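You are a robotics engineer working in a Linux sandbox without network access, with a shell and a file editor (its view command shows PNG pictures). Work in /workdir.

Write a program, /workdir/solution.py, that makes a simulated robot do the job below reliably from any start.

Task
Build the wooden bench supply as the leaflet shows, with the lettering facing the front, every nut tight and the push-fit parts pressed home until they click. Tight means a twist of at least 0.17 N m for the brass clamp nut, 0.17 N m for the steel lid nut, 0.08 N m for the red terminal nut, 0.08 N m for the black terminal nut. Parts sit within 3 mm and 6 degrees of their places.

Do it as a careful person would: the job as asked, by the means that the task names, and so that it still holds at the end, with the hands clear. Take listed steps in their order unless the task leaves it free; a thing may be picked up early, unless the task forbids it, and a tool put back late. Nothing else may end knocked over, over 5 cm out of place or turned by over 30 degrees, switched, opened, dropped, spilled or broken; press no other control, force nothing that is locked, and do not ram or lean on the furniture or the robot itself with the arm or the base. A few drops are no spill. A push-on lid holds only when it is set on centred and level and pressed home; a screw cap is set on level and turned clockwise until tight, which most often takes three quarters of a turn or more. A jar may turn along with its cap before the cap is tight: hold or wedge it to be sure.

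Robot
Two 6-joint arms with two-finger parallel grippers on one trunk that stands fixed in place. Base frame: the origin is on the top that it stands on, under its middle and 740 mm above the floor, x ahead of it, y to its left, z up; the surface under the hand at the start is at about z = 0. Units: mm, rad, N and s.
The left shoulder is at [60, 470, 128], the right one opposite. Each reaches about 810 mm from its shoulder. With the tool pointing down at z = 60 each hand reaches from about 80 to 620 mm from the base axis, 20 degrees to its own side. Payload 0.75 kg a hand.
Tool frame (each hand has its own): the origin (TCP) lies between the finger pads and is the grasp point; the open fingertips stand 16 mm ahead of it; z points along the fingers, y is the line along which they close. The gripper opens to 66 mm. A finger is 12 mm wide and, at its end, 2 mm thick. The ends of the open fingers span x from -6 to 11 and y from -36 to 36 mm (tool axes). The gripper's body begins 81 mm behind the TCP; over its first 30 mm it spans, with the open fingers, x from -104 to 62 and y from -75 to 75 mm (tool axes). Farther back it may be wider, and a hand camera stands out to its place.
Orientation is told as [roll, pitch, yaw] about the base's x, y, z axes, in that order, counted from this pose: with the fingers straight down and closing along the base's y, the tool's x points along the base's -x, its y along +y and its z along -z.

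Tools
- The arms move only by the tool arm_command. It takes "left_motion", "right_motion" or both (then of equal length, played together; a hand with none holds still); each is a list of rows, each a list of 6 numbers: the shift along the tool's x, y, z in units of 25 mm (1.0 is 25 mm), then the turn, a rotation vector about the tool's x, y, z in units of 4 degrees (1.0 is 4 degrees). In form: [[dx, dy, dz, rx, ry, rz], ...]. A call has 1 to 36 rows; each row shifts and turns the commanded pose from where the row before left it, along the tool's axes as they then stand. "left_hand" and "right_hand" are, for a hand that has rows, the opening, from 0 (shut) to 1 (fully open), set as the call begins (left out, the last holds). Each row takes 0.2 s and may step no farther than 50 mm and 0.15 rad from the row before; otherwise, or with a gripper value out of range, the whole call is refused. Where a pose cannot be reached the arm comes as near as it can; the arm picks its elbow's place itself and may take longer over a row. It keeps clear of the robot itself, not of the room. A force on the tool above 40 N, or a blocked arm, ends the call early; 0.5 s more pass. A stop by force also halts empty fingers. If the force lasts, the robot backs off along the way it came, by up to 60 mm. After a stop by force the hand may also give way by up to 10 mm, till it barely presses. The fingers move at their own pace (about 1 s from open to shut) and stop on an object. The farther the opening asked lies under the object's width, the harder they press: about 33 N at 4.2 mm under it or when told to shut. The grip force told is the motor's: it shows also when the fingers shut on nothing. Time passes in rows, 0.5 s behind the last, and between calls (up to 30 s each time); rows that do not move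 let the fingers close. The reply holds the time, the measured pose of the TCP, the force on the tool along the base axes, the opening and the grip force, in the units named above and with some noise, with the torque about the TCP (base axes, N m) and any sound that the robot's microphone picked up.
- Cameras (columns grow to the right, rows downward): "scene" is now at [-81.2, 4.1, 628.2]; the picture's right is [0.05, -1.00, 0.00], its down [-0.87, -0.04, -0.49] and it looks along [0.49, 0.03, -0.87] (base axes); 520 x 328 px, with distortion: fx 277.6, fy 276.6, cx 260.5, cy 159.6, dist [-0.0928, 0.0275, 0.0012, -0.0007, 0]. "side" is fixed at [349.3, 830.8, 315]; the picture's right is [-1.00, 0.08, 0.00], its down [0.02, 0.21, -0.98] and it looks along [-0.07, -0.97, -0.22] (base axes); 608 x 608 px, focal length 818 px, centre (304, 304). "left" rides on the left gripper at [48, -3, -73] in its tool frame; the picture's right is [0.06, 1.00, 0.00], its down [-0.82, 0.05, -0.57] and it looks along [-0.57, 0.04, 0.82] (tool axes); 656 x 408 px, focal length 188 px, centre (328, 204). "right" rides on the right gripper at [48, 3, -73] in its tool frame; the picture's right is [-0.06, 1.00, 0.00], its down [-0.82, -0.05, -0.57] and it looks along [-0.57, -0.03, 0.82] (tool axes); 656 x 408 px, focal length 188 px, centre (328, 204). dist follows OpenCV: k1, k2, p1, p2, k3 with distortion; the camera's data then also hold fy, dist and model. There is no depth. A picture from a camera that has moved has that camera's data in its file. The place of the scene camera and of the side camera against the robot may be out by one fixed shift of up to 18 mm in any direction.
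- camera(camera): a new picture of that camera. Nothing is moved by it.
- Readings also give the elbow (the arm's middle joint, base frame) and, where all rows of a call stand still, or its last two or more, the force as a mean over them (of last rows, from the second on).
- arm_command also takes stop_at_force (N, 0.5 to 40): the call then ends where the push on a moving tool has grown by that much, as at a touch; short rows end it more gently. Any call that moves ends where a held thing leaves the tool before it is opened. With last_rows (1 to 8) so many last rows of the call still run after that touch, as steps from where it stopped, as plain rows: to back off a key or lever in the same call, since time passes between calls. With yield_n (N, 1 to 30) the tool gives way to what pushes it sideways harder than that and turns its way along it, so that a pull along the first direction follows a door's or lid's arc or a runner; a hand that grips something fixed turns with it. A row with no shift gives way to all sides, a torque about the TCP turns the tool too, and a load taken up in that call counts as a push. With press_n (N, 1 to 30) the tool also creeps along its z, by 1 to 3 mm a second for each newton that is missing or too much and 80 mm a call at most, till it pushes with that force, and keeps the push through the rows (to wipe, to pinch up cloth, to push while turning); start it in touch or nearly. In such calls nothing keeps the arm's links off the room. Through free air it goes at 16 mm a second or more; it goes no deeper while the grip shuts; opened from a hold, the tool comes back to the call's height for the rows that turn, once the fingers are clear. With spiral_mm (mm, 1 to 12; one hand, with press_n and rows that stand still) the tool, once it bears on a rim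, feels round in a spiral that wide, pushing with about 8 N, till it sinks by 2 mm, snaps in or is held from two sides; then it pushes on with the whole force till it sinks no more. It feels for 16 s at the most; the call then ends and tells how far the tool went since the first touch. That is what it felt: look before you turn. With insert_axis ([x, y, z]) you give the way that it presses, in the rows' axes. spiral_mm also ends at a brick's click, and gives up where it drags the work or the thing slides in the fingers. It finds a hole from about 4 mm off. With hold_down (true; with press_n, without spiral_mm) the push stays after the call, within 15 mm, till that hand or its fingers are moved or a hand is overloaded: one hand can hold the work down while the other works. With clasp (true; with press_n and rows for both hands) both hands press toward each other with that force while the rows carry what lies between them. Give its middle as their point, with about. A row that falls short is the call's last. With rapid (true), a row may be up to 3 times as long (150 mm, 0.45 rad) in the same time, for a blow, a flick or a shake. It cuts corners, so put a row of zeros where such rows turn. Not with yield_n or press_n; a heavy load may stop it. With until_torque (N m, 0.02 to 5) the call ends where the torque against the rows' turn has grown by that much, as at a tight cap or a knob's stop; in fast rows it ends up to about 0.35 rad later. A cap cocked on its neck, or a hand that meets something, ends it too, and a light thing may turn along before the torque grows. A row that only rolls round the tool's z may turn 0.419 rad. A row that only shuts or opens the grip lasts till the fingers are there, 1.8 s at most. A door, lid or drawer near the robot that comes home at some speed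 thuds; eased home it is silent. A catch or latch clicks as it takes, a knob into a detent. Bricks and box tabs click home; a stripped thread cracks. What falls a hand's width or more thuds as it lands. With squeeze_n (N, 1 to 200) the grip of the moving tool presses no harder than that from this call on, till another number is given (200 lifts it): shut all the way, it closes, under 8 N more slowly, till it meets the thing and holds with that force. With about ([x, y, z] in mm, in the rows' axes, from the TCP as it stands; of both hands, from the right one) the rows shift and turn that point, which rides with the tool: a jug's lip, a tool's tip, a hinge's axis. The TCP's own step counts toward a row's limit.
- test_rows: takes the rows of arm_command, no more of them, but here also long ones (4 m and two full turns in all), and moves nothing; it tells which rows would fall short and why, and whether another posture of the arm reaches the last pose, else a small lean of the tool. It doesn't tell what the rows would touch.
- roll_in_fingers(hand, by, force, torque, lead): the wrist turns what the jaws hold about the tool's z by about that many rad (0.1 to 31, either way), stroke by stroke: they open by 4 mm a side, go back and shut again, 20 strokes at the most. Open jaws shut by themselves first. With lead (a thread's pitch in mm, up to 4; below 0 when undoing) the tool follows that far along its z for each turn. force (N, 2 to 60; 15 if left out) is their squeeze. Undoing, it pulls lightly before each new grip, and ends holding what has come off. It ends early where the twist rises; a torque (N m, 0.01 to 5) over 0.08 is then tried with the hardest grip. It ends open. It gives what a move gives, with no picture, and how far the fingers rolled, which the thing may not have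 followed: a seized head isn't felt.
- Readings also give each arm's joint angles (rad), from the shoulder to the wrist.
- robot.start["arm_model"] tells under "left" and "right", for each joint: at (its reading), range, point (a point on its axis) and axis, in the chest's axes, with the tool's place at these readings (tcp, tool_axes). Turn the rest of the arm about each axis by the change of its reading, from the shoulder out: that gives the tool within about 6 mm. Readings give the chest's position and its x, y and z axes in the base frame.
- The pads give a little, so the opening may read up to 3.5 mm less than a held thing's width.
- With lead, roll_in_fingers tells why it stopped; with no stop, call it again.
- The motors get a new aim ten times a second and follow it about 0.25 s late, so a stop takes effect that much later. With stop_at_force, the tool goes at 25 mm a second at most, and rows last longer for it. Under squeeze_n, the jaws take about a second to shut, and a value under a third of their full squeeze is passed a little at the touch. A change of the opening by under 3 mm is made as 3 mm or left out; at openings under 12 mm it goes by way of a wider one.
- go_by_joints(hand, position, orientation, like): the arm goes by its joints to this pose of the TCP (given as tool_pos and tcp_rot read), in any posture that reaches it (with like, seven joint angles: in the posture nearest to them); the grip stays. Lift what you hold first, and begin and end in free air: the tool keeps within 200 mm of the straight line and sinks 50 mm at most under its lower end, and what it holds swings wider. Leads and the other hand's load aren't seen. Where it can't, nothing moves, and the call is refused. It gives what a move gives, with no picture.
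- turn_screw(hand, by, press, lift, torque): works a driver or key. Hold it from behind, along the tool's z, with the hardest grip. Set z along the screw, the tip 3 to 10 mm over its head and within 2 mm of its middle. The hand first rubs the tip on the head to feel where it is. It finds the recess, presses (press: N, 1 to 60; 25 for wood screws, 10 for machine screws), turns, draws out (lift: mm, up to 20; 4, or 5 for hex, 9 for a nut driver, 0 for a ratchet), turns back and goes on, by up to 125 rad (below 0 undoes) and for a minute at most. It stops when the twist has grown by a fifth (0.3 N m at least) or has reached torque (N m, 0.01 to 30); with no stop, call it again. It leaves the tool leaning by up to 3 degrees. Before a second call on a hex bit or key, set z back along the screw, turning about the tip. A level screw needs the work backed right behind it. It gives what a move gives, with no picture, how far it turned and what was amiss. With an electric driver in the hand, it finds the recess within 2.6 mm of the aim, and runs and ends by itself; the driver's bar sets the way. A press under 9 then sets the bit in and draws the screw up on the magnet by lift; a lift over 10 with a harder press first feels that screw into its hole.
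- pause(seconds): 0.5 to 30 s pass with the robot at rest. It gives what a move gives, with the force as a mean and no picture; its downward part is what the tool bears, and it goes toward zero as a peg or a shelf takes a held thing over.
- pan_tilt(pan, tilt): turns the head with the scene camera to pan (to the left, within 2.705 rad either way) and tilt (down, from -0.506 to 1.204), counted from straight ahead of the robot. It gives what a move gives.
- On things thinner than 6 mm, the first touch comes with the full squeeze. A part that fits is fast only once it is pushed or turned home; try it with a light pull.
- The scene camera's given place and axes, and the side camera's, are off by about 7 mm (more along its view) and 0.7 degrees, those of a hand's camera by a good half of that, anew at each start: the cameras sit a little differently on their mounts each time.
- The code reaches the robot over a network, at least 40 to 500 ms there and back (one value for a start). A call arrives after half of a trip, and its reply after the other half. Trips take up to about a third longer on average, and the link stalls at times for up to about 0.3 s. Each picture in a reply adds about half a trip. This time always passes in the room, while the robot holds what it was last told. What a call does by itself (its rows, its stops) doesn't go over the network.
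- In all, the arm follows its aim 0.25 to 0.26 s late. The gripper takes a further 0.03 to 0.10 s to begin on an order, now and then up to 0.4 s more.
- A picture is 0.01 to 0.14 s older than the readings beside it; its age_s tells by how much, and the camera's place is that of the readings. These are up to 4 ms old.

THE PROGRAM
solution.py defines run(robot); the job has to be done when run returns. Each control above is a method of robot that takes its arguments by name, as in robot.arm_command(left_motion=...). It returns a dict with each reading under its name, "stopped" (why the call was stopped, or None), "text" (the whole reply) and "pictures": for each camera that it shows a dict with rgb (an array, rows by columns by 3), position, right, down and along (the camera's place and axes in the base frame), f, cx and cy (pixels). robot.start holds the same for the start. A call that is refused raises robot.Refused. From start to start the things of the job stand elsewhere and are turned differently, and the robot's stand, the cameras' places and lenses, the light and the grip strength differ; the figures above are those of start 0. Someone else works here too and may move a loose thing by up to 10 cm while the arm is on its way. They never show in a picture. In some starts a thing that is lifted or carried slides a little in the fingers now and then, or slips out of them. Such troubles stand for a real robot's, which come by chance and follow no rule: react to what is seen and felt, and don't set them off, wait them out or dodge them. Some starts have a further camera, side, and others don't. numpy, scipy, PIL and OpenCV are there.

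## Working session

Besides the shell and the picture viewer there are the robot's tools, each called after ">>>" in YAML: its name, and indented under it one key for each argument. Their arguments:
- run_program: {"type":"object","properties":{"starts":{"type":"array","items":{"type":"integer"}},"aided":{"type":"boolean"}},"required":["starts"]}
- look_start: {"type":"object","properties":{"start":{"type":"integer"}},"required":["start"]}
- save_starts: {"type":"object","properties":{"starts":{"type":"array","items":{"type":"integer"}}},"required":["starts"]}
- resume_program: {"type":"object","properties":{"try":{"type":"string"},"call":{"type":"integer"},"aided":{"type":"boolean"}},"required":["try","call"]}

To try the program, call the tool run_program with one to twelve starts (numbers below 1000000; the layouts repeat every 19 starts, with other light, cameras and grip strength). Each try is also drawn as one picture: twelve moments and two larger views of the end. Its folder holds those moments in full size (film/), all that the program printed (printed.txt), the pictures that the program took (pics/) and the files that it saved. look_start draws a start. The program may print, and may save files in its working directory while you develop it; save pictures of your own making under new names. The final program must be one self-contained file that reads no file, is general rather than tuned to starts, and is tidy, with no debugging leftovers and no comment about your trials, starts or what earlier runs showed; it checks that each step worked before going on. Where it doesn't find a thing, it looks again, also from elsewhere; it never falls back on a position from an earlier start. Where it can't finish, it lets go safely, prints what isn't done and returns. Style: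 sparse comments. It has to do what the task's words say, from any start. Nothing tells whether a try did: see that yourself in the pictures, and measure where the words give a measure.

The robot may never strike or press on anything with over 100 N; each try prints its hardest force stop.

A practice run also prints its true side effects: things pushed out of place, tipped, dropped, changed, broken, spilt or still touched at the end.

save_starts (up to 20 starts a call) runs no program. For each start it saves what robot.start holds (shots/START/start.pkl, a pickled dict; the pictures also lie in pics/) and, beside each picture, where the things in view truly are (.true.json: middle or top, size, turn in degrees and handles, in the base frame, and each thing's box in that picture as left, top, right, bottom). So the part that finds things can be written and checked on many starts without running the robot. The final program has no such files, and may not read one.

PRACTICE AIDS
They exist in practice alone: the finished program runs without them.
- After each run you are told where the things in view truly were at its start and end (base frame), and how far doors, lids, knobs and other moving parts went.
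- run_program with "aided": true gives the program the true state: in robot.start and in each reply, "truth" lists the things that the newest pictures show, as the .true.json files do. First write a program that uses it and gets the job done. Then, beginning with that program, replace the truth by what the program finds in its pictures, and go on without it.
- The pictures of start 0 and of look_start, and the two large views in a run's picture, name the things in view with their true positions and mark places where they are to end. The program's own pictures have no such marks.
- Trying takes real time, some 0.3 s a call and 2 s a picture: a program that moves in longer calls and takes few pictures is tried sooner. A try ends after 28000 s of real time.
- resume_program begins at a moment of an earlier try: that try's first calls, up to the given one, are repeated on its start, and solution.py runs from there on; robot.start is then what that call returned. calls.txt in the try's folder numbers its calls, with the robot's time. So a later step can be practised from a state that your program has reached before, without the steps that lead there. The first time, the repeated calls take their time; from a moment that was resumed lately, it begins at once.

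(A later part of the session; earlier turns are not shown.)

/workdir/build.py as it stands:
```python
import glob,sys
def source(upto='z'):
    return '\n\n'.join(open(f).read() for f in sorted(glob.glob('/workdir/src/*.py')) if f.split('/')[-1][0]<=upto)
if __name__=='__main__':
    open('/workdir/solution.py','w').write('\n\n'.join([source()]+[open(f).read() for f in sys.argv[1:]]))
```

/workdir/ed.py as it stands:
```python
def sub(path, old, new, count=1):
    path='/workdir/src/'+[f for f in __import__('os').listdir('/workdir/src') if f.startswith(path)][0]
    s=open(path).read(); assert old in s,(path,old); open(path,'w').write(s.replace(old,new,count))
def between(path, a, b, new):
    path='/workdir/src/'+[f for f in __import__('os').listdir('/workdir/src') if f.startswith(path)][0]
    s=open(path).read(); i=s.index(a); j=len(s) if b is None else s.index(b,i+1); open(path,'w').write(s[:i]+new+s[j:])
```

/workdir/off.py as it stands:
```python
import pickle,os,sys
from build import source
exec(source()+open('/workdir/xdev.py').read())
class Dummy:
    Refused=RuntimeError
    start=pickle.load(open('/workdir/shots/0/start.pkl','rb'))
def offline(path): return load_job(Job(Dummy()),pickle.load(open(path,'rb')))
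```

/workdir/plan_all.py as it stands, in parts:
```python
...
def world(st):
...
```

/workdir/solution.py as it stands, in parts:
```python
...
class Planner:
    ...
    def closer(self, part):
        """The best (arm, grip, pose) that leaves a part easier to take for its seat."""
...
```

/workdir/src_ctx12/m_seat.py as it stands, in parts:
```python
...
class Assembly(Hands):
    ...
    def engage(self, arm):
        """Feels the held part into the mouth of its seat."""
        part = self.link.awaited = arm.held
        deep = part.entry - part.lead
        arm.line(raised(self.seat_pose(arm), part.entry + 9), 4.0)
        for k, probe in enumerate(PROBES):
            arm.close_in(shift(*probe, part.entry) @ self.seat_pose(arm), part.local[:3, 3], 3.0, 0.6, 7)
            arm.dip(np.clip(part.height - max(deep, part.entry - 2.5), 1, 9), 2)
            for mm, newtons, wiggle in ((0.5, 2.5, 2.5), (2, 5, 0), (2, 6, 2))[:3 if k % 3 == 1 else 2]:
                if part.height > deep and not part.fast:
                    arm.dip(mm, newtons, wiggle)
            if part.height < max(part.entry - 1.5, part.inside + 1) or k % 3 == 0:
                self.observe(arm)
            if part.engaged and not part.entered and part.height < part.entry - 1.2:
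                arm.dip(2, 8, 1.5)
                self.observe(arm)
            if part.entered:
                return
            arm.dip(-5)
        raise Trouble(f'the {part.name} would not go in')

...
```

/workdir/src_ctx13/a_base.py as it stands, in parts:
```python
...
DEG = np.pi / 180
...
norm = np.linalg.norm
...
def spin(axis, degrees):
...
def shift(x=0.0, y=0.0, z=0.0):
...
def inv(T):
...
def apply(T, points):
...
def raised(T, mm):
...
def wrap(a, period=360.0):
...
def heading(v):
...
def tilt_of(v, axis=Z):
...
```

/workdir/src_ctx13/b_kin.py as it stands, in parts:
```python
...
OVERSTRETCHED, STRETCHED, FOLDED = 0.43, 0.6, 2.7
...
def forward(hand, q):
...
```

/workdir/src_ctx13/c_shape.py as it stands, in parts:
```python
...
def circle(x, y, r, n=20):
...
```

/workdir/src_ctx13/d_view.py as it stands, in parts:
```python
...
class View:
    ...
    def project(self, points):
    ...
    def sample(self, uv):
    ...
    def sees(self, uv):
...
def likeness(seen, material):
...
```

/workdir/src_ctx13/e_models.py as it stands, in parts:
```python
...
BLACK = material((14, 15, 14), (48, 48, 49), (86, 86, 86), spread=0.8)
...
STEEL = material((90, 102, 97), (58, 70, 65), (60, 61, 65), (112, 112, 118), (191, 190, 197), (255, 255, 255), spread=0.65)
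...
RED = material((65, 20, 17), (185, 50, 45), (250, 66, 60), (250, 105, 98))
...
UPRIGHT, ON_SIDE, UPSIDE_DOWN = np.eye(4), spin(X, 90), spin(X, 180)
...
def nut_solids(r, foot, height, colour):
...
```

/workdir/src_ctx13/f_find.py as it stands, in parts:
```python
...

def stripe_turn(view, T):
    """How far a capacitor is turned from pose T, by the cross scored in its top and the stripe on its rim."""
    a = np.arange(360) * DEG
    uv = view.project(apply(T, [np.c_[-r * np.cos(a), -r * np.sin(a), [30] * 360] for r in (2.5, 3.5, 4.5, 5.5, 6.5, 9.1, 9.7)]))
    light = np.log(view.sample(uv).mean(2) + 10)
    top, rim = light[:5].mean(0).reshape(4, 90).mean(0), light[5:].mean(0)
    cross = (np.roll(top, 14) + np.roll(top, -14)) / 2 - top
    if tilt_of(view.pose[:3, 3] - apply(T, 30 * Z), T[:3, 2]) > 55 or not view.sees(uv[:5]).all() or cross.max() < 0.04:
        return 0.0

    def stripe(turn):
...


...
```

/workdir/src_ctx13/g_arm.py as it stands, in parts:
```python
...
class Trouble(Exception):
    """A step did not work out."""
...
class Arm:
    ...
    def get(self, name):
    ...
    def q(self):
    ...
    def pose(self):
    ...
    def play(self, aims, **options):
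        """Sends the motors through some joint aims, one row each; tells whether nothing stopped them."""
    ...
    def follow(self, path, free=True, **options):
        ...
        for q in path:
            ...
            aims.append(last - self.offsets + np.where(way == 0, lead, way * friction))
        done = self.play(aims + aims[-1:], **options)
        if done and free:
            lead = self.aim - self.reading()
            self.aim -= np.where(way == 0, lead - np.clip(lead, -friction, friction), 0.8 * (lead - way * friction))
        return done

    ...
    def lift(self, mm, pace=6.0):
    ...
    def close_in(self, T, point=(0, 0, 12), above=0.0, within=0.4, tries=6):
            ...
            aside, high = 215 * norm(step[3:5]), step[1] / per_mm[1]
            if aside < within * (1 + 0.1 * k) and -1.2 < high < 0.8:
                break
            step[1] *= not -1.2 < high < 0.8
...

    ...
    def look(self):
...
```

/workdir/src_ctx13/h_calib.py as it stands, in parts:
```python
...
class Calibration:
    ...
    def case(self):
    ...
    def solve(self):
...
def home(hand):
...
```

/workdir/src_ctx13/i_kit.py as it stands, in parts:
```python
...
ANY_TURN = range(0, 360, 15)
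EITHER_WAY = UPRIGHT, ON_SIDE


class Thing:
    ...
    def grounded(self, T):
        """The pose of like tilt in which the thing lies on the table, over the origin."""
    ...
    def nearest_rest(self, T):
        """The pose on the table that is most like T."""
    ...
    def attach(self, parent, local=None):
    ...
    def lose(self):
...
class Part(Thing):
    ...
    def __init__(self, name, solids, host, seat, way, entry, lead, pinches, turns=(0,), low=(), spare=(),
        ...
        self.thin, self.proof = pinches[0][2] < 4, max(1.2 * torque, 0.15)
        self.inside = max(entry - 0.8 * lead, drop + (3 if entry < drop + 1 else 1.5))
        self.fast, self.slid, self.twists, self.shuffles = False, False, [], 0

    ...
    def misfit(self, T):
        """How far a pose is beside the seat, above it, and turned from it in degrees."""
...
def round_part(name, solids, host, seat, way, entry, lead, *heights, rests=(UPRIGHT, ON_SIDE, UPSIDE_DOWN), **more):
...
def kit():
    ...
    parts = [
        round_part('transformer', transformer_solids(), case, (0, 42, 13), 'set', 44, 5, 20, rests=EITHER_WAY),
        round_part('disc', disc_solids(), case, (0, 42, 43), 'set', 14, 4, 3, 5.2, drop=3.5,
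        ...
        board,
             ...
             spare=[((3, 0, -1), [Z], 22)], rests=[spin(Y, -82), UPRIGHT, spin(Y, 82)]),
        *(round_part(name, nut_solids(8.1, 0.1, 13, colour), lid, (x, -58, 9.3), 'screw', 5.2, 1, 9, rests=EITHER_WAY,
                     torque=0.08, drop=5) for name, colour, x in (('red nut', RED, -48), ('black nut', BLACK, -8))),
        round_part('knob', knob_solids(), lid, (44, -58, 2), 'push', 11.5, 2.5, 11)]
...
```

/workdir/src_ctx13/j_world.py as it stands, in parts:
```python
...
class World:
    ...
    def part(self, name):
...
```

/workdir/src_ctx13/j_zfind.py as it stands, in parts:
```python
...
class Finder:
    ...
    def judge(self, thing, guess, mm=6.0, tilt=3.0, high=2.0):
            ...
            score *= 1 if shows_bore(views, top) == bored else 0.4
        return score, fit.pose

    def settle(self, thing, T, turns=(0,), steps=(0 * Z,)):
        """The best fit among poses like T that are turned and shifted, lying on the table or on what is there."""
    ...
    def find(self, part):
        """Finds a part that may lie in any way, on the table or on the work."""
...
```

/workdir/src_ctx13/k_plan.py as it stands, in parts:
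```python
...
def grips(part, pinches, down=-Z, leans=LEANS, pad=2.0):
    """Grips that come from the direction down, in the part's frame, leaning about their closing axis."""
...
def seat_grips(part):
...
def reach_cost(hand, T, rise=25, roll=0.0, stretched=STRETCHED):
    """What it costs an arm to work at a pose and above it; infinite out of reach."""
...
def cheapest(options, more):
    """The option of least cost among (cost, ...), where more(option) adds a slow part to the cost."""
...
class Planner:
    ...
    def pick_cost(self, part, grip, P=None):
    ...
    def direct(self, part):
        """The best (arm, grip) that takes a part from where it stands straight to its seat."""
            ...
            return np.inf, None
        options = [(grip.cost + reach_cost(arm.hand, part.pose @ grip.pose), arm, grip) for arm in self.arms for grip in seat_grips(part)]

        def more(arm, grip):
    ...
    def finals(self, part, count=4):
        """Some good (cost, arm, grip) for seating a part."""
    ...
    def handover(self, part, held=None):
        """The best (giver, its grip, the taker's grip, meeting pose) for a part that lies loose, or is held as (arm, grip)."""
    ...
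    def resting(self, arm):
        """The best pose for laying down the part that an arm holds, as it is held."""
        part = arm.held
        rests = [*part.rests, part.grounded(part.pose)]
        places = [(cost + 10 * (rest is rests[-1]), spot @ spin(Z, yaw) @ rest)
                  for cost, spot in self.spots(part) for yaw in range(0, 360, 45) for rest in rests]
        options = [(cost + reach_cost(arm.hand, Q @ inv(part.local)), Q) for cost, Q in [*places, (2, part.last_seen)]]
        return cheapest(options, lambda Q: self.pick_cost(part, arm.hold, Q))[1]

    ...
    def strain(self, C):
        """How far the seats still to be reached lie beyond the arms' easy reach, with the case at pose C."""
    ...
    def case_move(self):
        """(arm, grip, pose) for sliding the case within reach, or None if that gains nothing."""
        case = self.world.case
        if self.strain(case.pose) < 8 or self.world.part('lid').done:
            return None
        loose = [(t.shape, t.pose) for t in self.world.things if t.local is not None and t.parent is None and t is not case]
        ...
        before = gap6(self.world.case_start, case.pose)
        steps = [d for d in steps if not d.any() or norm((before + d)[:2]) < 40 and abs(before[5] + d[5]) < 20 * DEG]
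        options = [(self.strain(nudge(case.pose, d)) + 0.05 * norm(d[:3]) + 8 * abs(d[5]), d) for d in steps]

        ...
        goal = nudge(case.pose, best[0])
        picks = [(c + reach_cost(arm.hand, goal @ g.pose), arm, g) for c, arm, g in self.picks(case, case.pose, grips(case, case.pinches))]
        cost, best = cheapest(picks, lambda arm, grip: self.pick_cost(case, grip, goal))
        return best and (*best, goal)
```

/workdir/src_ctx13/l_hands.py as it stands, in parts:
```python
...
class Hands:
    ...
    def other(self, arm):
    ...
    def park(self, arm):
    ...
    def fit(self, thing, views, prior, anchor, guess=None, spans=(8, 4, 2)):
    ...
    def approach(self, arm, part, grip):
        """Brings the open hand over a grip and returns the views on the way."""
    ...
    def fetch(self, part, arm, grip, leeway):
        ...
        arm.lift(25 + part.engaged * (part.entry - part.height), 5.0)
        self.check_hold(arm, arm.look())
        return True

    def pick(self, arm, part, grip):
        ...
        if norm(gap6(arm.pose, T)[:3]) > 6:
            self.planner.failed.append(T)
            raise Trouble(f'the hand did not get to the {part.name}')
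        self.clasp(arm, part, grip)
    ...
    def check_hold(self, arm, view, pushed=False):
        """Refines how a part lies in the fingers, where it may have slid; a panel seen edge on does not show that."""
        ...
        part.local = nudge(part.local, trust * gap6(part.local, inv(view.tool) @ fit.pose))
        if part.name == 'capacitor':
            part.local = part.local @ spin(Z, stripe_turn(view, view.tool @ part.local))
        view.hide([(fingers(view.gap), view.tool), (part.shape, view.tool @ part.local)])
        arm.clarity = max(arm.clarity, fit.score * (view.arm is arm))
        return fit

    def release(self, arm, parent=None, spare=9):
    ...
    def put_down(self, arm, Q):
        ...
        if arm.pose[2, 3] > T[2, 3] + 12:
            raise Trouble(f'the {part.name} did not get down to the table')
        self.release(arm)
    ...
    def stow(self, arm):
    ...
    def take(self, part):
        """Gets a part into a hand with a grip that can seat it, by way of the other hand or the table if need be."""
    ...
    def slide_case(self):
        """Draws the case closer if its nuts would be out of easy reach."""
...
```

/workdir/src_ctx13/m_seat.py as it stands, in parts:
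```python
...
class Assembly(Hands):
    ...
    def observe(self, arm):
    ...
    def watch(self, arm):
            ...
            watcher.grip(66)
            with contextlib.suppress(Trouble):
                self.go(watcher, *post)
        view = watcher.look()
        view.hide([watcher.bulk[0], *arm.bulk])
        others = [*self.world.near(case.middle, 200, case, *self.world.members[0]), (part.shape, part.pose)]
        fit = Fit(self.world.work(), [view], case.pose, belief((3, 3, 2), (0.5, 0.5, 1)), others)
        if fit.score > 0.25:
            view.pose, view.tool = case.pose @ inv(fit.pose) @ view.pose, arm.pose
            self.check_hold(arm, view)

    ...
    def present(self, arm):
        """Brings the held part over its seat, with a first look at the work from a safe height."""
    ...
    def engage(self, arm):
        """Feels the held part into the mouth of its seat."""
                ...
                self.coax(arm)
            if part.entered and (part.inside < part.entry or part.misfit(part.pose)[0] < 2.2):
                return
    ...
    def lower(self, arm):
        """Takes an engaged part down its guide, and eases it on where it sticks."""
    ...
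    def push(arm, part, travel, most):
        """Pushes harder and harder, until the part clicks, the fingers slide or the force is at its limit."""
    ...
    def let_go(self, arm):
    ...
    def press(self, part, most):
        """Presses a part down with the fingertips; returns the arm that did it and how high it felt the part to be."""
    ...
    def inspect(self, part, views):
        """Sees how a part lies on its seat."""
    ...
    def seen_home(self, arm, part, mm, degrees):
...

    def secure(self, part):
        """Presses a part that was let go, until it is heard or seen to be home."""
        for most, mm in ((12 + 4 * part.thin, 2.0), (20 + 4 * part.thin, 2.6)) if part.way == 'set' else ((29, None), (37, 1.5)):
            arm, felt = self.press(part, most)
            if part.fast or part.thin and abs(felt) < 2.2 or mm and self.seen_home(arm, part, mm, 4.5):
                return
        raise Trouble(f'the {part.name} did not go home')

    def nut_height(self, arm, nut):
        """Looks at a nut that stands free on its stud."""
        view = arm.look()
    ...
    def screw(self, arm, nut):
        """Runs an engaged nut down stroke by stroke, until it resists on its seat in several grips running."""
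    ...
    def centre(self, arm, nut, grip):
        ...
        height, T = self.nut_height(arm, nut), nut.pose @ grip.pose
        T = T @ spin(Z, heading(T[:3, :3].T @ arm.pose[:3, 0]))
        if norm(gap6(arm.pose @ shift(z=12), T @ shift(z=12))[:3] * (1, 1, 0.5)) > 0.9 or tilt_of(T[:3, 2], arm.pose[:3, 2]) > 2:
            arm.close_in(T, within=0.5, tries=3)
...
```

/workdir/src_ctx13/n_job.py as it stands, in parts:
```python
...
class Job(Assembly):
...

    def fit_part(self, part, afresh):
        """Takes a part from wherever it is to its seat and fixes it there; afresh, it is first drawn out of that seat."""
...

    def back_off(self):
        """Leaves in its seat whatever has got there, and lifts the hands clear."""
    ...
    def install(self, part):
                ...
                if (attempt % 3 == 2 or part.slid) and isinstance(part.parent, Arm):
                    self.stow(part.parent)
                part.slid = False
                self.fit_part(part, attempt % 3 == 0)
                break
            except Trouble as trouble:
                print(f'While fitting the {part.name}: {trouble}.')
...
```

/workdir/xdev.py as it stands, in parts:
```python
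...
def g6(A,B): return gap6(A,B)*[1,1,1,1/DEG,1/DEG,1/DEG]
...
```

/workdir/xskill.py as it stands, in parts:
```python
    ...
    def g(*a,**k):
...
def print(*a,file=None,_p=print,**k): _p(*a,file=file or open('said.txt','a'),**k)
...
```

```bash
cd /workdir && cat > t.py <<'E'
from ed import *
sub('i_',"""        *(round_part(name, nut_solids(8.1, 0.1, 13, colour), lid, (x, -58, 9.3), 'screw', 5.2, 1, 9, rests=EITHER_WAY,
                     torque=0.08, drop=5) for name, colour, x in (('red nut', RED, -48), ('black nut', BLACK, -8))),""",
"""        *(round_part(name, nut_solids(8.1, 4.5, 18.2, colour), lid, (x, -58, 4.1), 'screw', 11, 3, 14, torque=0.08, drop=5)
          for name, colour, x in (('red nut', RED, -48), ('black nut', BLACK, -8))),""")
sub('i_',"self.inside = max(entry - 0.8 * lead, drop + (3 if entry < drop + 1 else 1.5))","self.inside = max(entry - 0.8 * lead, drop + 1.5)")
sub('i_',"EITHER_WAY = UPRIGHT, ON_SIDE\n","")
sub('i_',"rests=EITHER_WAY),","rests=(UPRIGHT, ON_SIDE)),")
sub('m_',"if part.entered and (part.inside < part.entry or part.misfit(part.pose)[0] < 2.2):","if part.entered:")
# capacitor
sub('f_',"def stripe_turn(view, T):",'''def ends_swapped(views, T):
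    """Whether a capacitor shows its steel top where pose T has its leads."""
    votes = []
    for view, (z, way) in itertools.product(views, ((30, 1), (0, -1))):
        uv = view.project(apply(T, [np.c_[circle(0, 0, 5, 12), [z] * 12]]))
        if tilt_of(view.pose[:3, 3] - apply(T, z * Z), way * T[:3, 2]) < 76 and view.sees(uv).all():
            votes.append(way * (likeness(view.sample(uv), STEEL).mean() - 0.65))
    return np.mean(votes or 0) < -0.2


def stripe_turn(view, T):''')
sub('j_z',"""        return score, fit.pose

    def settle""","""        if thing.name == 'capacitor' and ends_swapped(views, fit.pose):
            score *= 0.7
        return score, fit.pose

    def settle""")
sub('l_',"""        if part.name == 'capacitor':
            part.local = part.local @ spin(Z, stripe_turn(view, view.tool @ part.local))
""","""        if part.name == 'capacitor':
            if ends_swapped([view], view.tool @ part.local) and not part.slid:
                part.local, part.slid = part.local @ shift(z=30) @ UPSIDE_DOWN, True
                raise Trouble('the capacitor is held the wrong way up')
            part.local = part.local @ spin(Z, stripe_turn(view, view.tool @ part.local))
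""")
sub('l_',"""        self.check_hold(arm, arm.look())
        return True
""","""        part.slid = self.check_hold(arm, arm.look()).score < 0.2 and part.way == 'screw'
        if part.slid:
            raise Trouble(f'the {part.name} does not lie squarely in the fingers')
        return True
""")
sub('l_',"""            raise Trouble(f'the {part.name} did not get down to the table')""","""            self.planner.failed.append(T)
            raise Trouble(f'the {part.name} did not get down to the table')""")
sub('k_',"""        part = arm.held
        rests = [*part.rests, part.grounded(part.pose)]""","""        part, hold = arm.held, copy.copy(arm.hold)
        hold.pose, rests = inv(part.local), [*part.rests, part.grounded(part.pose)]""")
sub('k_',"""        options = [(cost + reach_cost(arm.hand, Q @ inv(part.local)), Q) for cost, Q in [*places, (2, part.last_seen)]]
        return cheapest(options, lambda Q: self.pick_cost(part, arm.hold, Q))[1]""","""        options = [(cost + reach_cost(arm.hand, Q @ hold.pose), Q) for cost, Q in [*places, (2, part.last_seen)]]
        return cheapest(options, lambda Q: self.pick_cost(part, hold, Q))[1]""")
# click
between('m_','    def secure(self, part):','    def nut_height','''    def secure(self, part):
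        """Presses a part that was let go until it clicks or, if it is no push fit, is felt or seen to be home."""
        self.link.awaited = part
        for most, mm in ((12 + 4 * part.thin, 2.0), (20 + 4 * part.thin, 2.6)) if part.way == 'set' else ((29, None), (35, None)):
            arm, felt = self.press(part, most)
            if part.fast or part.thin and abs(felt) < 2.2 or mm and self.seen_home(arm, part, mm, 4.5):
                return
        raise Trouble(f'the {part.name} did not go home')

''')
# nut centring keeps the roll
sub('m_',"""        T = T @ spin(Z, heading(T[:3, :3].T @ arm.pose[:3, 0]))
""","""        T = forward(arm.hand, np.r_[arm.solve(T)[:5], arm.q[5]])
""")
# stops
sub('g_',"""        done = self.play(aims + aims[-1:], **options)
        if done and free:""","""        done = self.play(aims + aims[-1:], **options)
        if free and self.link.reply['stopped']:
            raise Trouble(f'the {self.hand} arm met something')
        if done and free:""")
sub('g_',"            if aside < within * (1 + 0.1 * k) and -1.2 < high < 0.8:\n","            if aside < within * (1 + 0.1 * k) and -1.2 < high < 0.8 or self.get('ft_force')[2] > 7:\n")
sub('k_',"""        options = [(grip.cost + reach_cost(arm.hand, part.pose @ grip.pose), arm, grip) for arm in self.arms for grip in seat_grips(part)]
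""","""        limits = (15, 0.0, OVERSTRETCHED) if part.way == 'screw' and part.engaged else ()
        options = [(g.cost + reach_cost(arm.hand, part.pose @ g.pose, *limits), arm, g) for arm in self.arms for g in seat_grips(part)]
""")
sub('k_',"""        case = self.world.case
        if self.strain(case.pose) < 8 or self.world.part('lid').done:
            return None""","""        case, lid = self.world.case, self.world.part('lid')
        if self.strain(case.pose) < (25 if lid.done else 8):
            return None""")
sub('k_',"""        steps = [d for d in steps if not d.any() or norm((before + d)[:2]) < 40 and abs(before[5] + d[5]) < 20 * DEG]
""","""        steps = [d for d in steps if norm((before + d)[:2]) <= max(40, norm(before[:2]))
                 and abs(before[5] + d[5]) <= max(20 * DEG, abs(before[5]))]
""")
sub('k_',"""        picks = [(c + reach_cost(arm.hand, goal @ g.pose), arm, g) for c, arm, g in self.picks(case, case.pose, grips(case, case.pinches))]
""","""        pinches = [(apply(lid.seat, point), *more) for point, *more in lid.pinches] if lid.done else case.pinches
        picks = [(c + reach_cost(arm.hand, goal @ g.pose), arm, g) for c, arm, g in self.picks(case, case.pose, grips(case, pinches))]
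""")
between('n_','    def fit_part(','    def back_off','''    def resume(self, part):
        """Takes hold again of a part that was left in the mouth of its seat; returns the arm, if one can."""
        plan = self.planner.direct(part)[1]
        if plan:
            arm, grip = plan
            self.inspect(part, self.approach(arm, part, grip))
            self.pick(arm, part, grip)
            return arm
        if part.way == 'screw':
            raise Trouble(f'the {part.name} is out of reach on its stud')
        return None

    def fit_part(self, part, afresh):
        """Takes a part from wherever it is to its seat and fixes it there; afresh, it is first drawn out of that seat."""
        if part.local is None:
            self.find(part)
        wedged = part.thin and part.height < part.drop + 2
        resumed = part.engaged and not isinstance(part.parent, Arm) and (part.way == 'screw' or wedged or not afresh)
        if resumed:
            part.attach(part.host)
            part.turn = min(part.turns, key=lambda turn: abs(wrap(heading(part.local[:3, 0]) - turn)))
            if part.way == 'push' or wedged:
                return self.secure(part)
        if not any(arm.held for arm in self.arms):
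            self.slide_case()
        arm = resumed and self.resume(part)
        if not arm:
            arm = self.take(part)
            self.present(arm)
            self.engage(arm)
        if part.way == 'push':
            self.push(arm, part, lambda: part.height, 24)
            if not part.fast:
                self.observe(arm)
        else:
            self.lower(arm)
        if not (part.entered or part.engaged and part.way == 'screw'):
            raise Trouble(f'the {part.name} stood beside its place')
        if part.way == 'screw':
            if tilt_of(arm.pose[:3, 2], -Z) > 8 and not resumed:
                self.let_go(arm)
                return self.fit_part(part, False)
            return self.screw(arm, part)
        self.park(self.other(arm))
        self.let_go(arm)
        if not (part.fast or part.way == 'set' and not part.thin and self.seen_home(arm, part, 1.8, 2.4)):
            self.secure(part)

''')
sub('n_',"""                    self.stow(part.parent)
                part.slid = False
""","""                    self.stow(part.parent)
                    if part.slid:
                        part.lose()
                part.slid = False
""")
sub('n_',"""            with contextlib.suppress(Trouble):
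                if arm.held:
                    self.stow(arm)
                self.park(arm)
""","""            with contextlib.suppress(Trouble):
                if arm.held:
                    self.stow(arm)
            with contextlib.suppress(Trouble):
                if arm.held:
                    self.release(arm)
                    arm.lift(40)
                self.park(arm)
""")
E
python3 t.py && python3 build.py && python3 lint.py && cat src/h_calib.py && bash dall.sh
```

```text
undefined []
unused ['run']
long [] lines 2528
# ---------------------------------------------------------------- calibration

CASE_VIEWS = [(280, 25, 0, 0), (230, 15, 0, -70), (275, 35, 20, -110), (260, 40, -20, -40), (215, 10, 0, 20),
              (260, 45, 15, 50), (240, 15, -20, 100), (250, 25, 20, 130), (230, 30, -15, 0)]


def eye_pose(hand, target, distance, outward, sideways, turn):
    """A tool pose whose camera sees a point just beyond the fingertips."""
    sight = unit([-0.35, 0, 0.94])
    R = rot(Z * heading(target - shoulder(hand)) * DEG) @ rot(-Y * outward * DEG) @ rot(X * SIDE[hand] * sideways * DEG)
    R = R @ rot(Z * SIDE[hand] * turn * DEG) @ DOWN @ lean(sight, Z)
    return within_reach(hand, frame(target - R @ (sight * distance + (48, 0, -73)), R))


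def whiten(precision, mm, degrees):
    """Weights for a fitted pose's error, allowing for what the fit does not model."""
    return np.linalg.cholesky(np.linalg.inv(4 * np.linalg.inv(precision) + np.linalg.inv(belief(mm, degrees)))).T


class Calibration:
    """Finds an arm's joint offsets and its camera's mount from views of its fingers and of the case."""

    SPREAD = np.array([0.025, 0.01, 0.01, 0.05, 0.035, 0.06, 4, 4, 4, 0.006, 0.006, 0.006])

    def __init__(self, arms, shape, pose):
        self.arms, self.shape = arms, shape
        self.x = np.r_[np.zeros(12 * len(arms)), pose[:2, 3], heading(pose[:3, 0])]
        self.first = self.x.copy()
        self.fingers, self.sightings = [], []

    @property
    def case(self):
        return shift(*self.x[-3:-1]) @ spin(Z, self.x[-1])

    def errors(self, x):
        case, each = shift(*x[-3:-1]) @ spin(Z, x[-1]), x[:-3].reshape(-1, 12)
        mounts = [nudge(np.eye(4), v[6:]) for v in each]
        out = [(x - self.first) / np.r_[np.tile(self.SPREAD, len(each)), 30, 30, 3]]
        out += [W @ gap6(np.eye(4), mounts[k] @ T) for k, T, W in self.fingers]
        out += [W @ gap6(case, forward(self.arms[k].hand, q + each[k, :6]) @ mounts[k] @ T) for k, q, T, W in self.sightings]
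        return np.concatenate(out)

    def solve(self):
        scale = np.r_[np.tile(self.SPREAD, len(self.arms)), 5, 5, 1]
        self.x = least_squares(self.errors, self.x, loss='soft_l1', x_scale=scale, ftol=1e-4).x
        for arm, v in zip(self.arms, self.x[:-3].reshape(-1, 12)):
            arm.offsets, arm.mount = v[:6], nudge(np.eye(4), v[6:])

    def see_fingers(self, arm):
        fits = []
        for gap in (12, 38, 66):
            arm.grip(gap)
            view = arm.look()
            view.pose, view.blind = arm.camera, 0 * view.blind
            tries = [Fit(fingers(view.gap), [view], shift(*d), belief(4, 0.5), spans=(12, 6, 3, 2), anchor=np.eye(4))
                     for d in (0 * Z, 5 * X, -5 * X, 5 * Y, -5 * Y)]
            fits += [f for f in [max(tries, key=lambda f: f.score)] if f.score > 0.6]
        if fits:
            precision = sum(f.precision for f in fits)
            mean = np.linalg.solve(precision, sum(f.precision @ gap6(np.eye(4), f.pose) for f in fits))
            self.fingers.append((self.arms.index(arm), nudge(np.eye(4), mean), whiten(precision, 0.5, 0.2)))
            self.solve()

    def see_case(self, view):
        fit = Fit(self.shape, [view], self.case, belief(15, 5), spans=(8, 4, 2))
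        if fit.score < 0.45:
            mosaic = Mosaic([view], 20, square(self.x[-3:], 190), 3.0)
            guess = mosaic.search(self.shape, np.eye(4), self.x[-1] + np.arange(-16, 17, 4), 1)[0][1]
            tries = [Fit(self.shape, [view], guess @ shift(z=dz), belief(15, 5), spans=(12, 8, 4, 2)) for dz in (0, -12, 12)]
            fit = max(fit, *tries, key=lambda f: f.score)
        if fit.score > 0.38:
            seen = view.arm.camera @ inv(view.pose) @ fit.pose
            self.sightings.append((self.arms.index(view.arm), view.reading, seen, whiten(fit.precision, 0.5, 0.15)))
            self.solve()

    def sound(self):
        """Whether enough views of each arm agree."""
        misfit = np.abs(self.errors(self.x)[len(self.x) + 6 * len(self.fingers):]).reshape(-1, 6).max(1, initial=0)
        good = [s[0] for s, e in zip(self.sightings, misfit) if e < 4]
        return all(good.count(k) >= 6 for k in range(len(self.arms)))


def home(hand):
    return tool((325, -SIDE[hand] * 420, 205), SIDE[hand] * 20)


def calibrate(link, arms, shape):
    """Calibrates both arms; returns the case's pose and the views that were taken."""
    for arm in arms:
        arm.move(home(arm.hand))
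        arm.gains = arm.gains * white_balance([arm.look()])
    for tilt in (1.0, 0.85, 1.15):
        link.call('pan_tilt', pan=0.0, tilt=tilt)
        scene = View(link.picture('scene'))
        scene.balance(white_balance([scene]))
        guesses = Mosaic([scene], 20, step=4.0).search(shape, np.eye(4), range(0, 360, 8), 4)
        fit = max((Fit(shape, [scene], T, belief(10, (1, 1, 5)), spans=(5, 3, 2), spacing=1.5) for _, T in guesses),
                  key=lambda f: f.score)
        if fit.score < 0.25:
            continue
        calibration, views = Calibration(arms, shape, fit.pose), []
        for arm in arms:
            calibration.see_fingers(arm)
            for place in CASE_VIEWS:
                T = eye_pose(arm.hand, apply(calibration.case, (0, 0, 30)), *place)
                if slack(arm.hand, T) > 0:
                    arm.move(T)
                    views.append(arm.look())
                    calibration.see_case(views[-1])
            arm.move(home(arm.hand))
        if calibration.sound():
            return calibration.case, [view.arm.locate(view) for view in views]
    raise Trouble('the case was not found')
2 leaf [ 582. -342.   90.] wall 688.0 heat 0.63 !!10/14 lid  0.64 lid  0.52 red 0.48@219,-86 bla 0.66@294,-301 knob 0.77 27s
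3 leaf [ 578. -208.  218.] wall 592.0 capa 0.50 !!9/11 lid  0.67 lid  0.64 red 0.58@159,-75 bla 0.70@206,-181 knob 0.64 26s
8 leaf [ 522. -426.    2.] wall 688.0 lid  0.61 lid  0.58 volt 0.55 !!12/5 red 0.52@331,-252 bla 0.75@146,-302 knob 0.64 24s
10 leaf [ 574. -324.  106.] wall 688.0 lid  0.67 lid  0.56 red 0.46@117,-184 bla 0.59@252,-268 knob 0.68 25s
13 leaf [ 526. -288.  146.] wall 636.0 lid  0.67 lid  0.63 red 0.50@177,-132 bla 0.75@197,-259 knob 0.78 28s
16 leaf [ 506. -342.   82.] wall 640.0 lid  0.55 lid  0.55 red 0.45@299,-236 bla 0.64@187,-178 knob 0.70 28s
19 leaf [ 532. -306.  126.] wall 636.0 boar 0.60 !!12/11 lid  0.58 lid  0.57 red 0.49@180,-175 bla 0.72@111,-290 knob 0.70 28s
23 leaf [ 560. -268.   46.] wall 692.0 boar 0.65 !!12/11 capa 0.56 !!4/10 lid  0.67 LID NUT MISSING red 0.49@258,-176 bla 0.81@178,-336 knob 0.81 25s
24 leaf [ 530. -162.  146.] wall 644.0 lid  0.54 lid  0.48 red 0.47@162,-172 bla 0.71@137,-224 knob 0.61 25s
25 leaf [ 568. -382.   40.] wall 688.0 lid  0.67 lid  0.62 red 0.43@304,-179 bla 0.76@182,-310 knob 0.68 25s
28 leaf [ 484. -342.   88.] wall 696.0 lid  0.58 lid  0.57 red 0.52@90,-66 bla 0.71@125,-241 knob 0.72 24s
30 leaf [ 488. -338.   96.] wall 692.0 back 0.32 lid  0.57 lid  0.60 red 0.48@238,-291 bla 0.72@176,-255 knob 0.82 26s
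33 leaf [ 556. -394.   34.] wall 696.0 lid  0.64 lid  0.54 red 0.49@125,-233 bla 0.70@235,-330 knob 0.70 27s
```

```bash
cd /workdir && cat > t.py <<'E'
from ed import *
sub('k_',"lambda Q: self.pick_cost(part, hold, Q))[1]","lambda Q: min(self.pick_cost(part, g, Q) for g in (hold, arm.hold)))[1]")
E
python3 t.py && python3 build.py && python3 lint.py && cat > t.py <<'E'
from off import *
import glob
for r in ('runs/041_start164','runs/041_start157','runs/041_start163','runs/041_start155'):
    j=offline(r+'/ck_done8.pkl');W=j.world;P=j.planner
    for nm in('red nut','black nut'):
        p=W.part(nm);p.pose=p.nearest_rest(p.pose);print(r[-3:],nm,p.inside,[(round(c,1),a.hand) for c,a,g in P.finals(p,1)],P.direct(p)[0])
    n=W.parts[10];n.attach(n.host,raised(n.seat,3));print(' resumed',n.engaged,P.direct(n)[0],P.strain(W.case.pose))
    W.case.pose=shift(22,0)@W.case.pose;m=P.case_move();print(' moved',P.direct(n)[0],P.strain(W.case.pose),m and (m[0].hand,m[1].point,g6(W.case.pose,m[2])))
j=offline('runs/041_start157/ck_held5.pkl');p=j.world.part('capacitor');a=p.parent;p.local=p.local@shift(z=30)@UPSIDE_DOWN;Q,=j.planner.resting(a);print(Q.round(1))
p.attach(None,Q);a.held=None;h=j.planner.handover(p);print(h and h[0].hand)
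E
python3 t.py && rm -f resume.txt && python3 build.py xdev.py xskill.py e9.py
```

```text
undefined []
unused ['run']
long [] lines 2528
164 red nut 8.6 [(np.float64(0.0), 'left')] 0.008047518631317708
164 black nut 8.6 [(np.float64(0.0), 'left')] inf
 resumed True 0.36414586270260285 6.659539814597565
 moved 0.22328489784377203 21.107094529547908 None
157 red nut 8.6 [(np.float64(0.0), 'left'), (np.float64(0.0), 'right')] 0.03442252461969128
157 black nut 8.6 [(np.float64(0.0), 'left'), (np.float64(0.0), 'right')] 0.0235366418612859
 resumed True 0.1379673087607404 0
 moved 0.122786630422256 0 None
163 red nut 8.6 [(np.float64(0.0), 'left'), (np.float64(0.0), 'right')] 0.03427242396024317
163 black nut 8.6 [(np.float64(0.0), 'right')] 0.025668328880431968
 resumed True 0.08876507434995319 0
 moved 0.08876503557003981 0 None
155 red nut 8.6 [(np.float64(0.0), 'left')] 0.02005876307437384
155 black nut 8.6 [(np.float64(0.0), 'left'), (np.float64(0.0), 'right')] 0.028247086804499777
 resumed True 0.09070409290578131 11.30974353699321
 moved 1.4360232608823007 24.097228538993704 None
[[ -1.    0.   -0.  210.2]
 [  0.    1.    0.1 319.4]
 [  0.    0.   -1.   30.5]
 [  0.    0.    0.    1. ]]
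None
```

```bash
cd /workdir && cat > t.py <<'E'
from off import *
j=offline('runs/041_start157/ck_held5.pkl');p=j.world.part('capacitor');a=p.parent;p.local=p.local@shift(z=30)@UPSIDE_DOWN;Q,=j.planner.resting(a)
p.attach(None,Q);a.held=None;c,h=j.planner.closer(p);print(c,h and (h[0].hand,h[1].point,h[2].round(1)))
p.pose=h[2];h=j.planner.handover(p);print(h and h[0].hand)
j=offline('runs/041_start164/ck_done9.pkl');W=j.world;P=j.planner;W.case.pose=shift(40,-10)@W.case.pose;m=P.case_move();print(P.strain(W.case.pose),m and (m[0].hand,m[1].point,g6(W.case.pose,m[2])))
E
python3 t.py; tail -3 solution.py; ls resume.txt
```

```text
inf None
                except Exception as e: say('cannot go on',e);return
                job.link.awaited=None
    LIMIT[0]=1e18;job.finish();say('end %.0f s'%(time.time()-t0),N(),bad)Traceback (most recent call last):
  File "/workdir/t.py", line 4, in <module>
    p.pose=h[2];h=j.planner.handover(p);print(h and h[0].hand)
           ~^^^
TypeError: 'NoneType' object is not subscriptable
ls: cannot access 'resume.txt': No such file or directory
```

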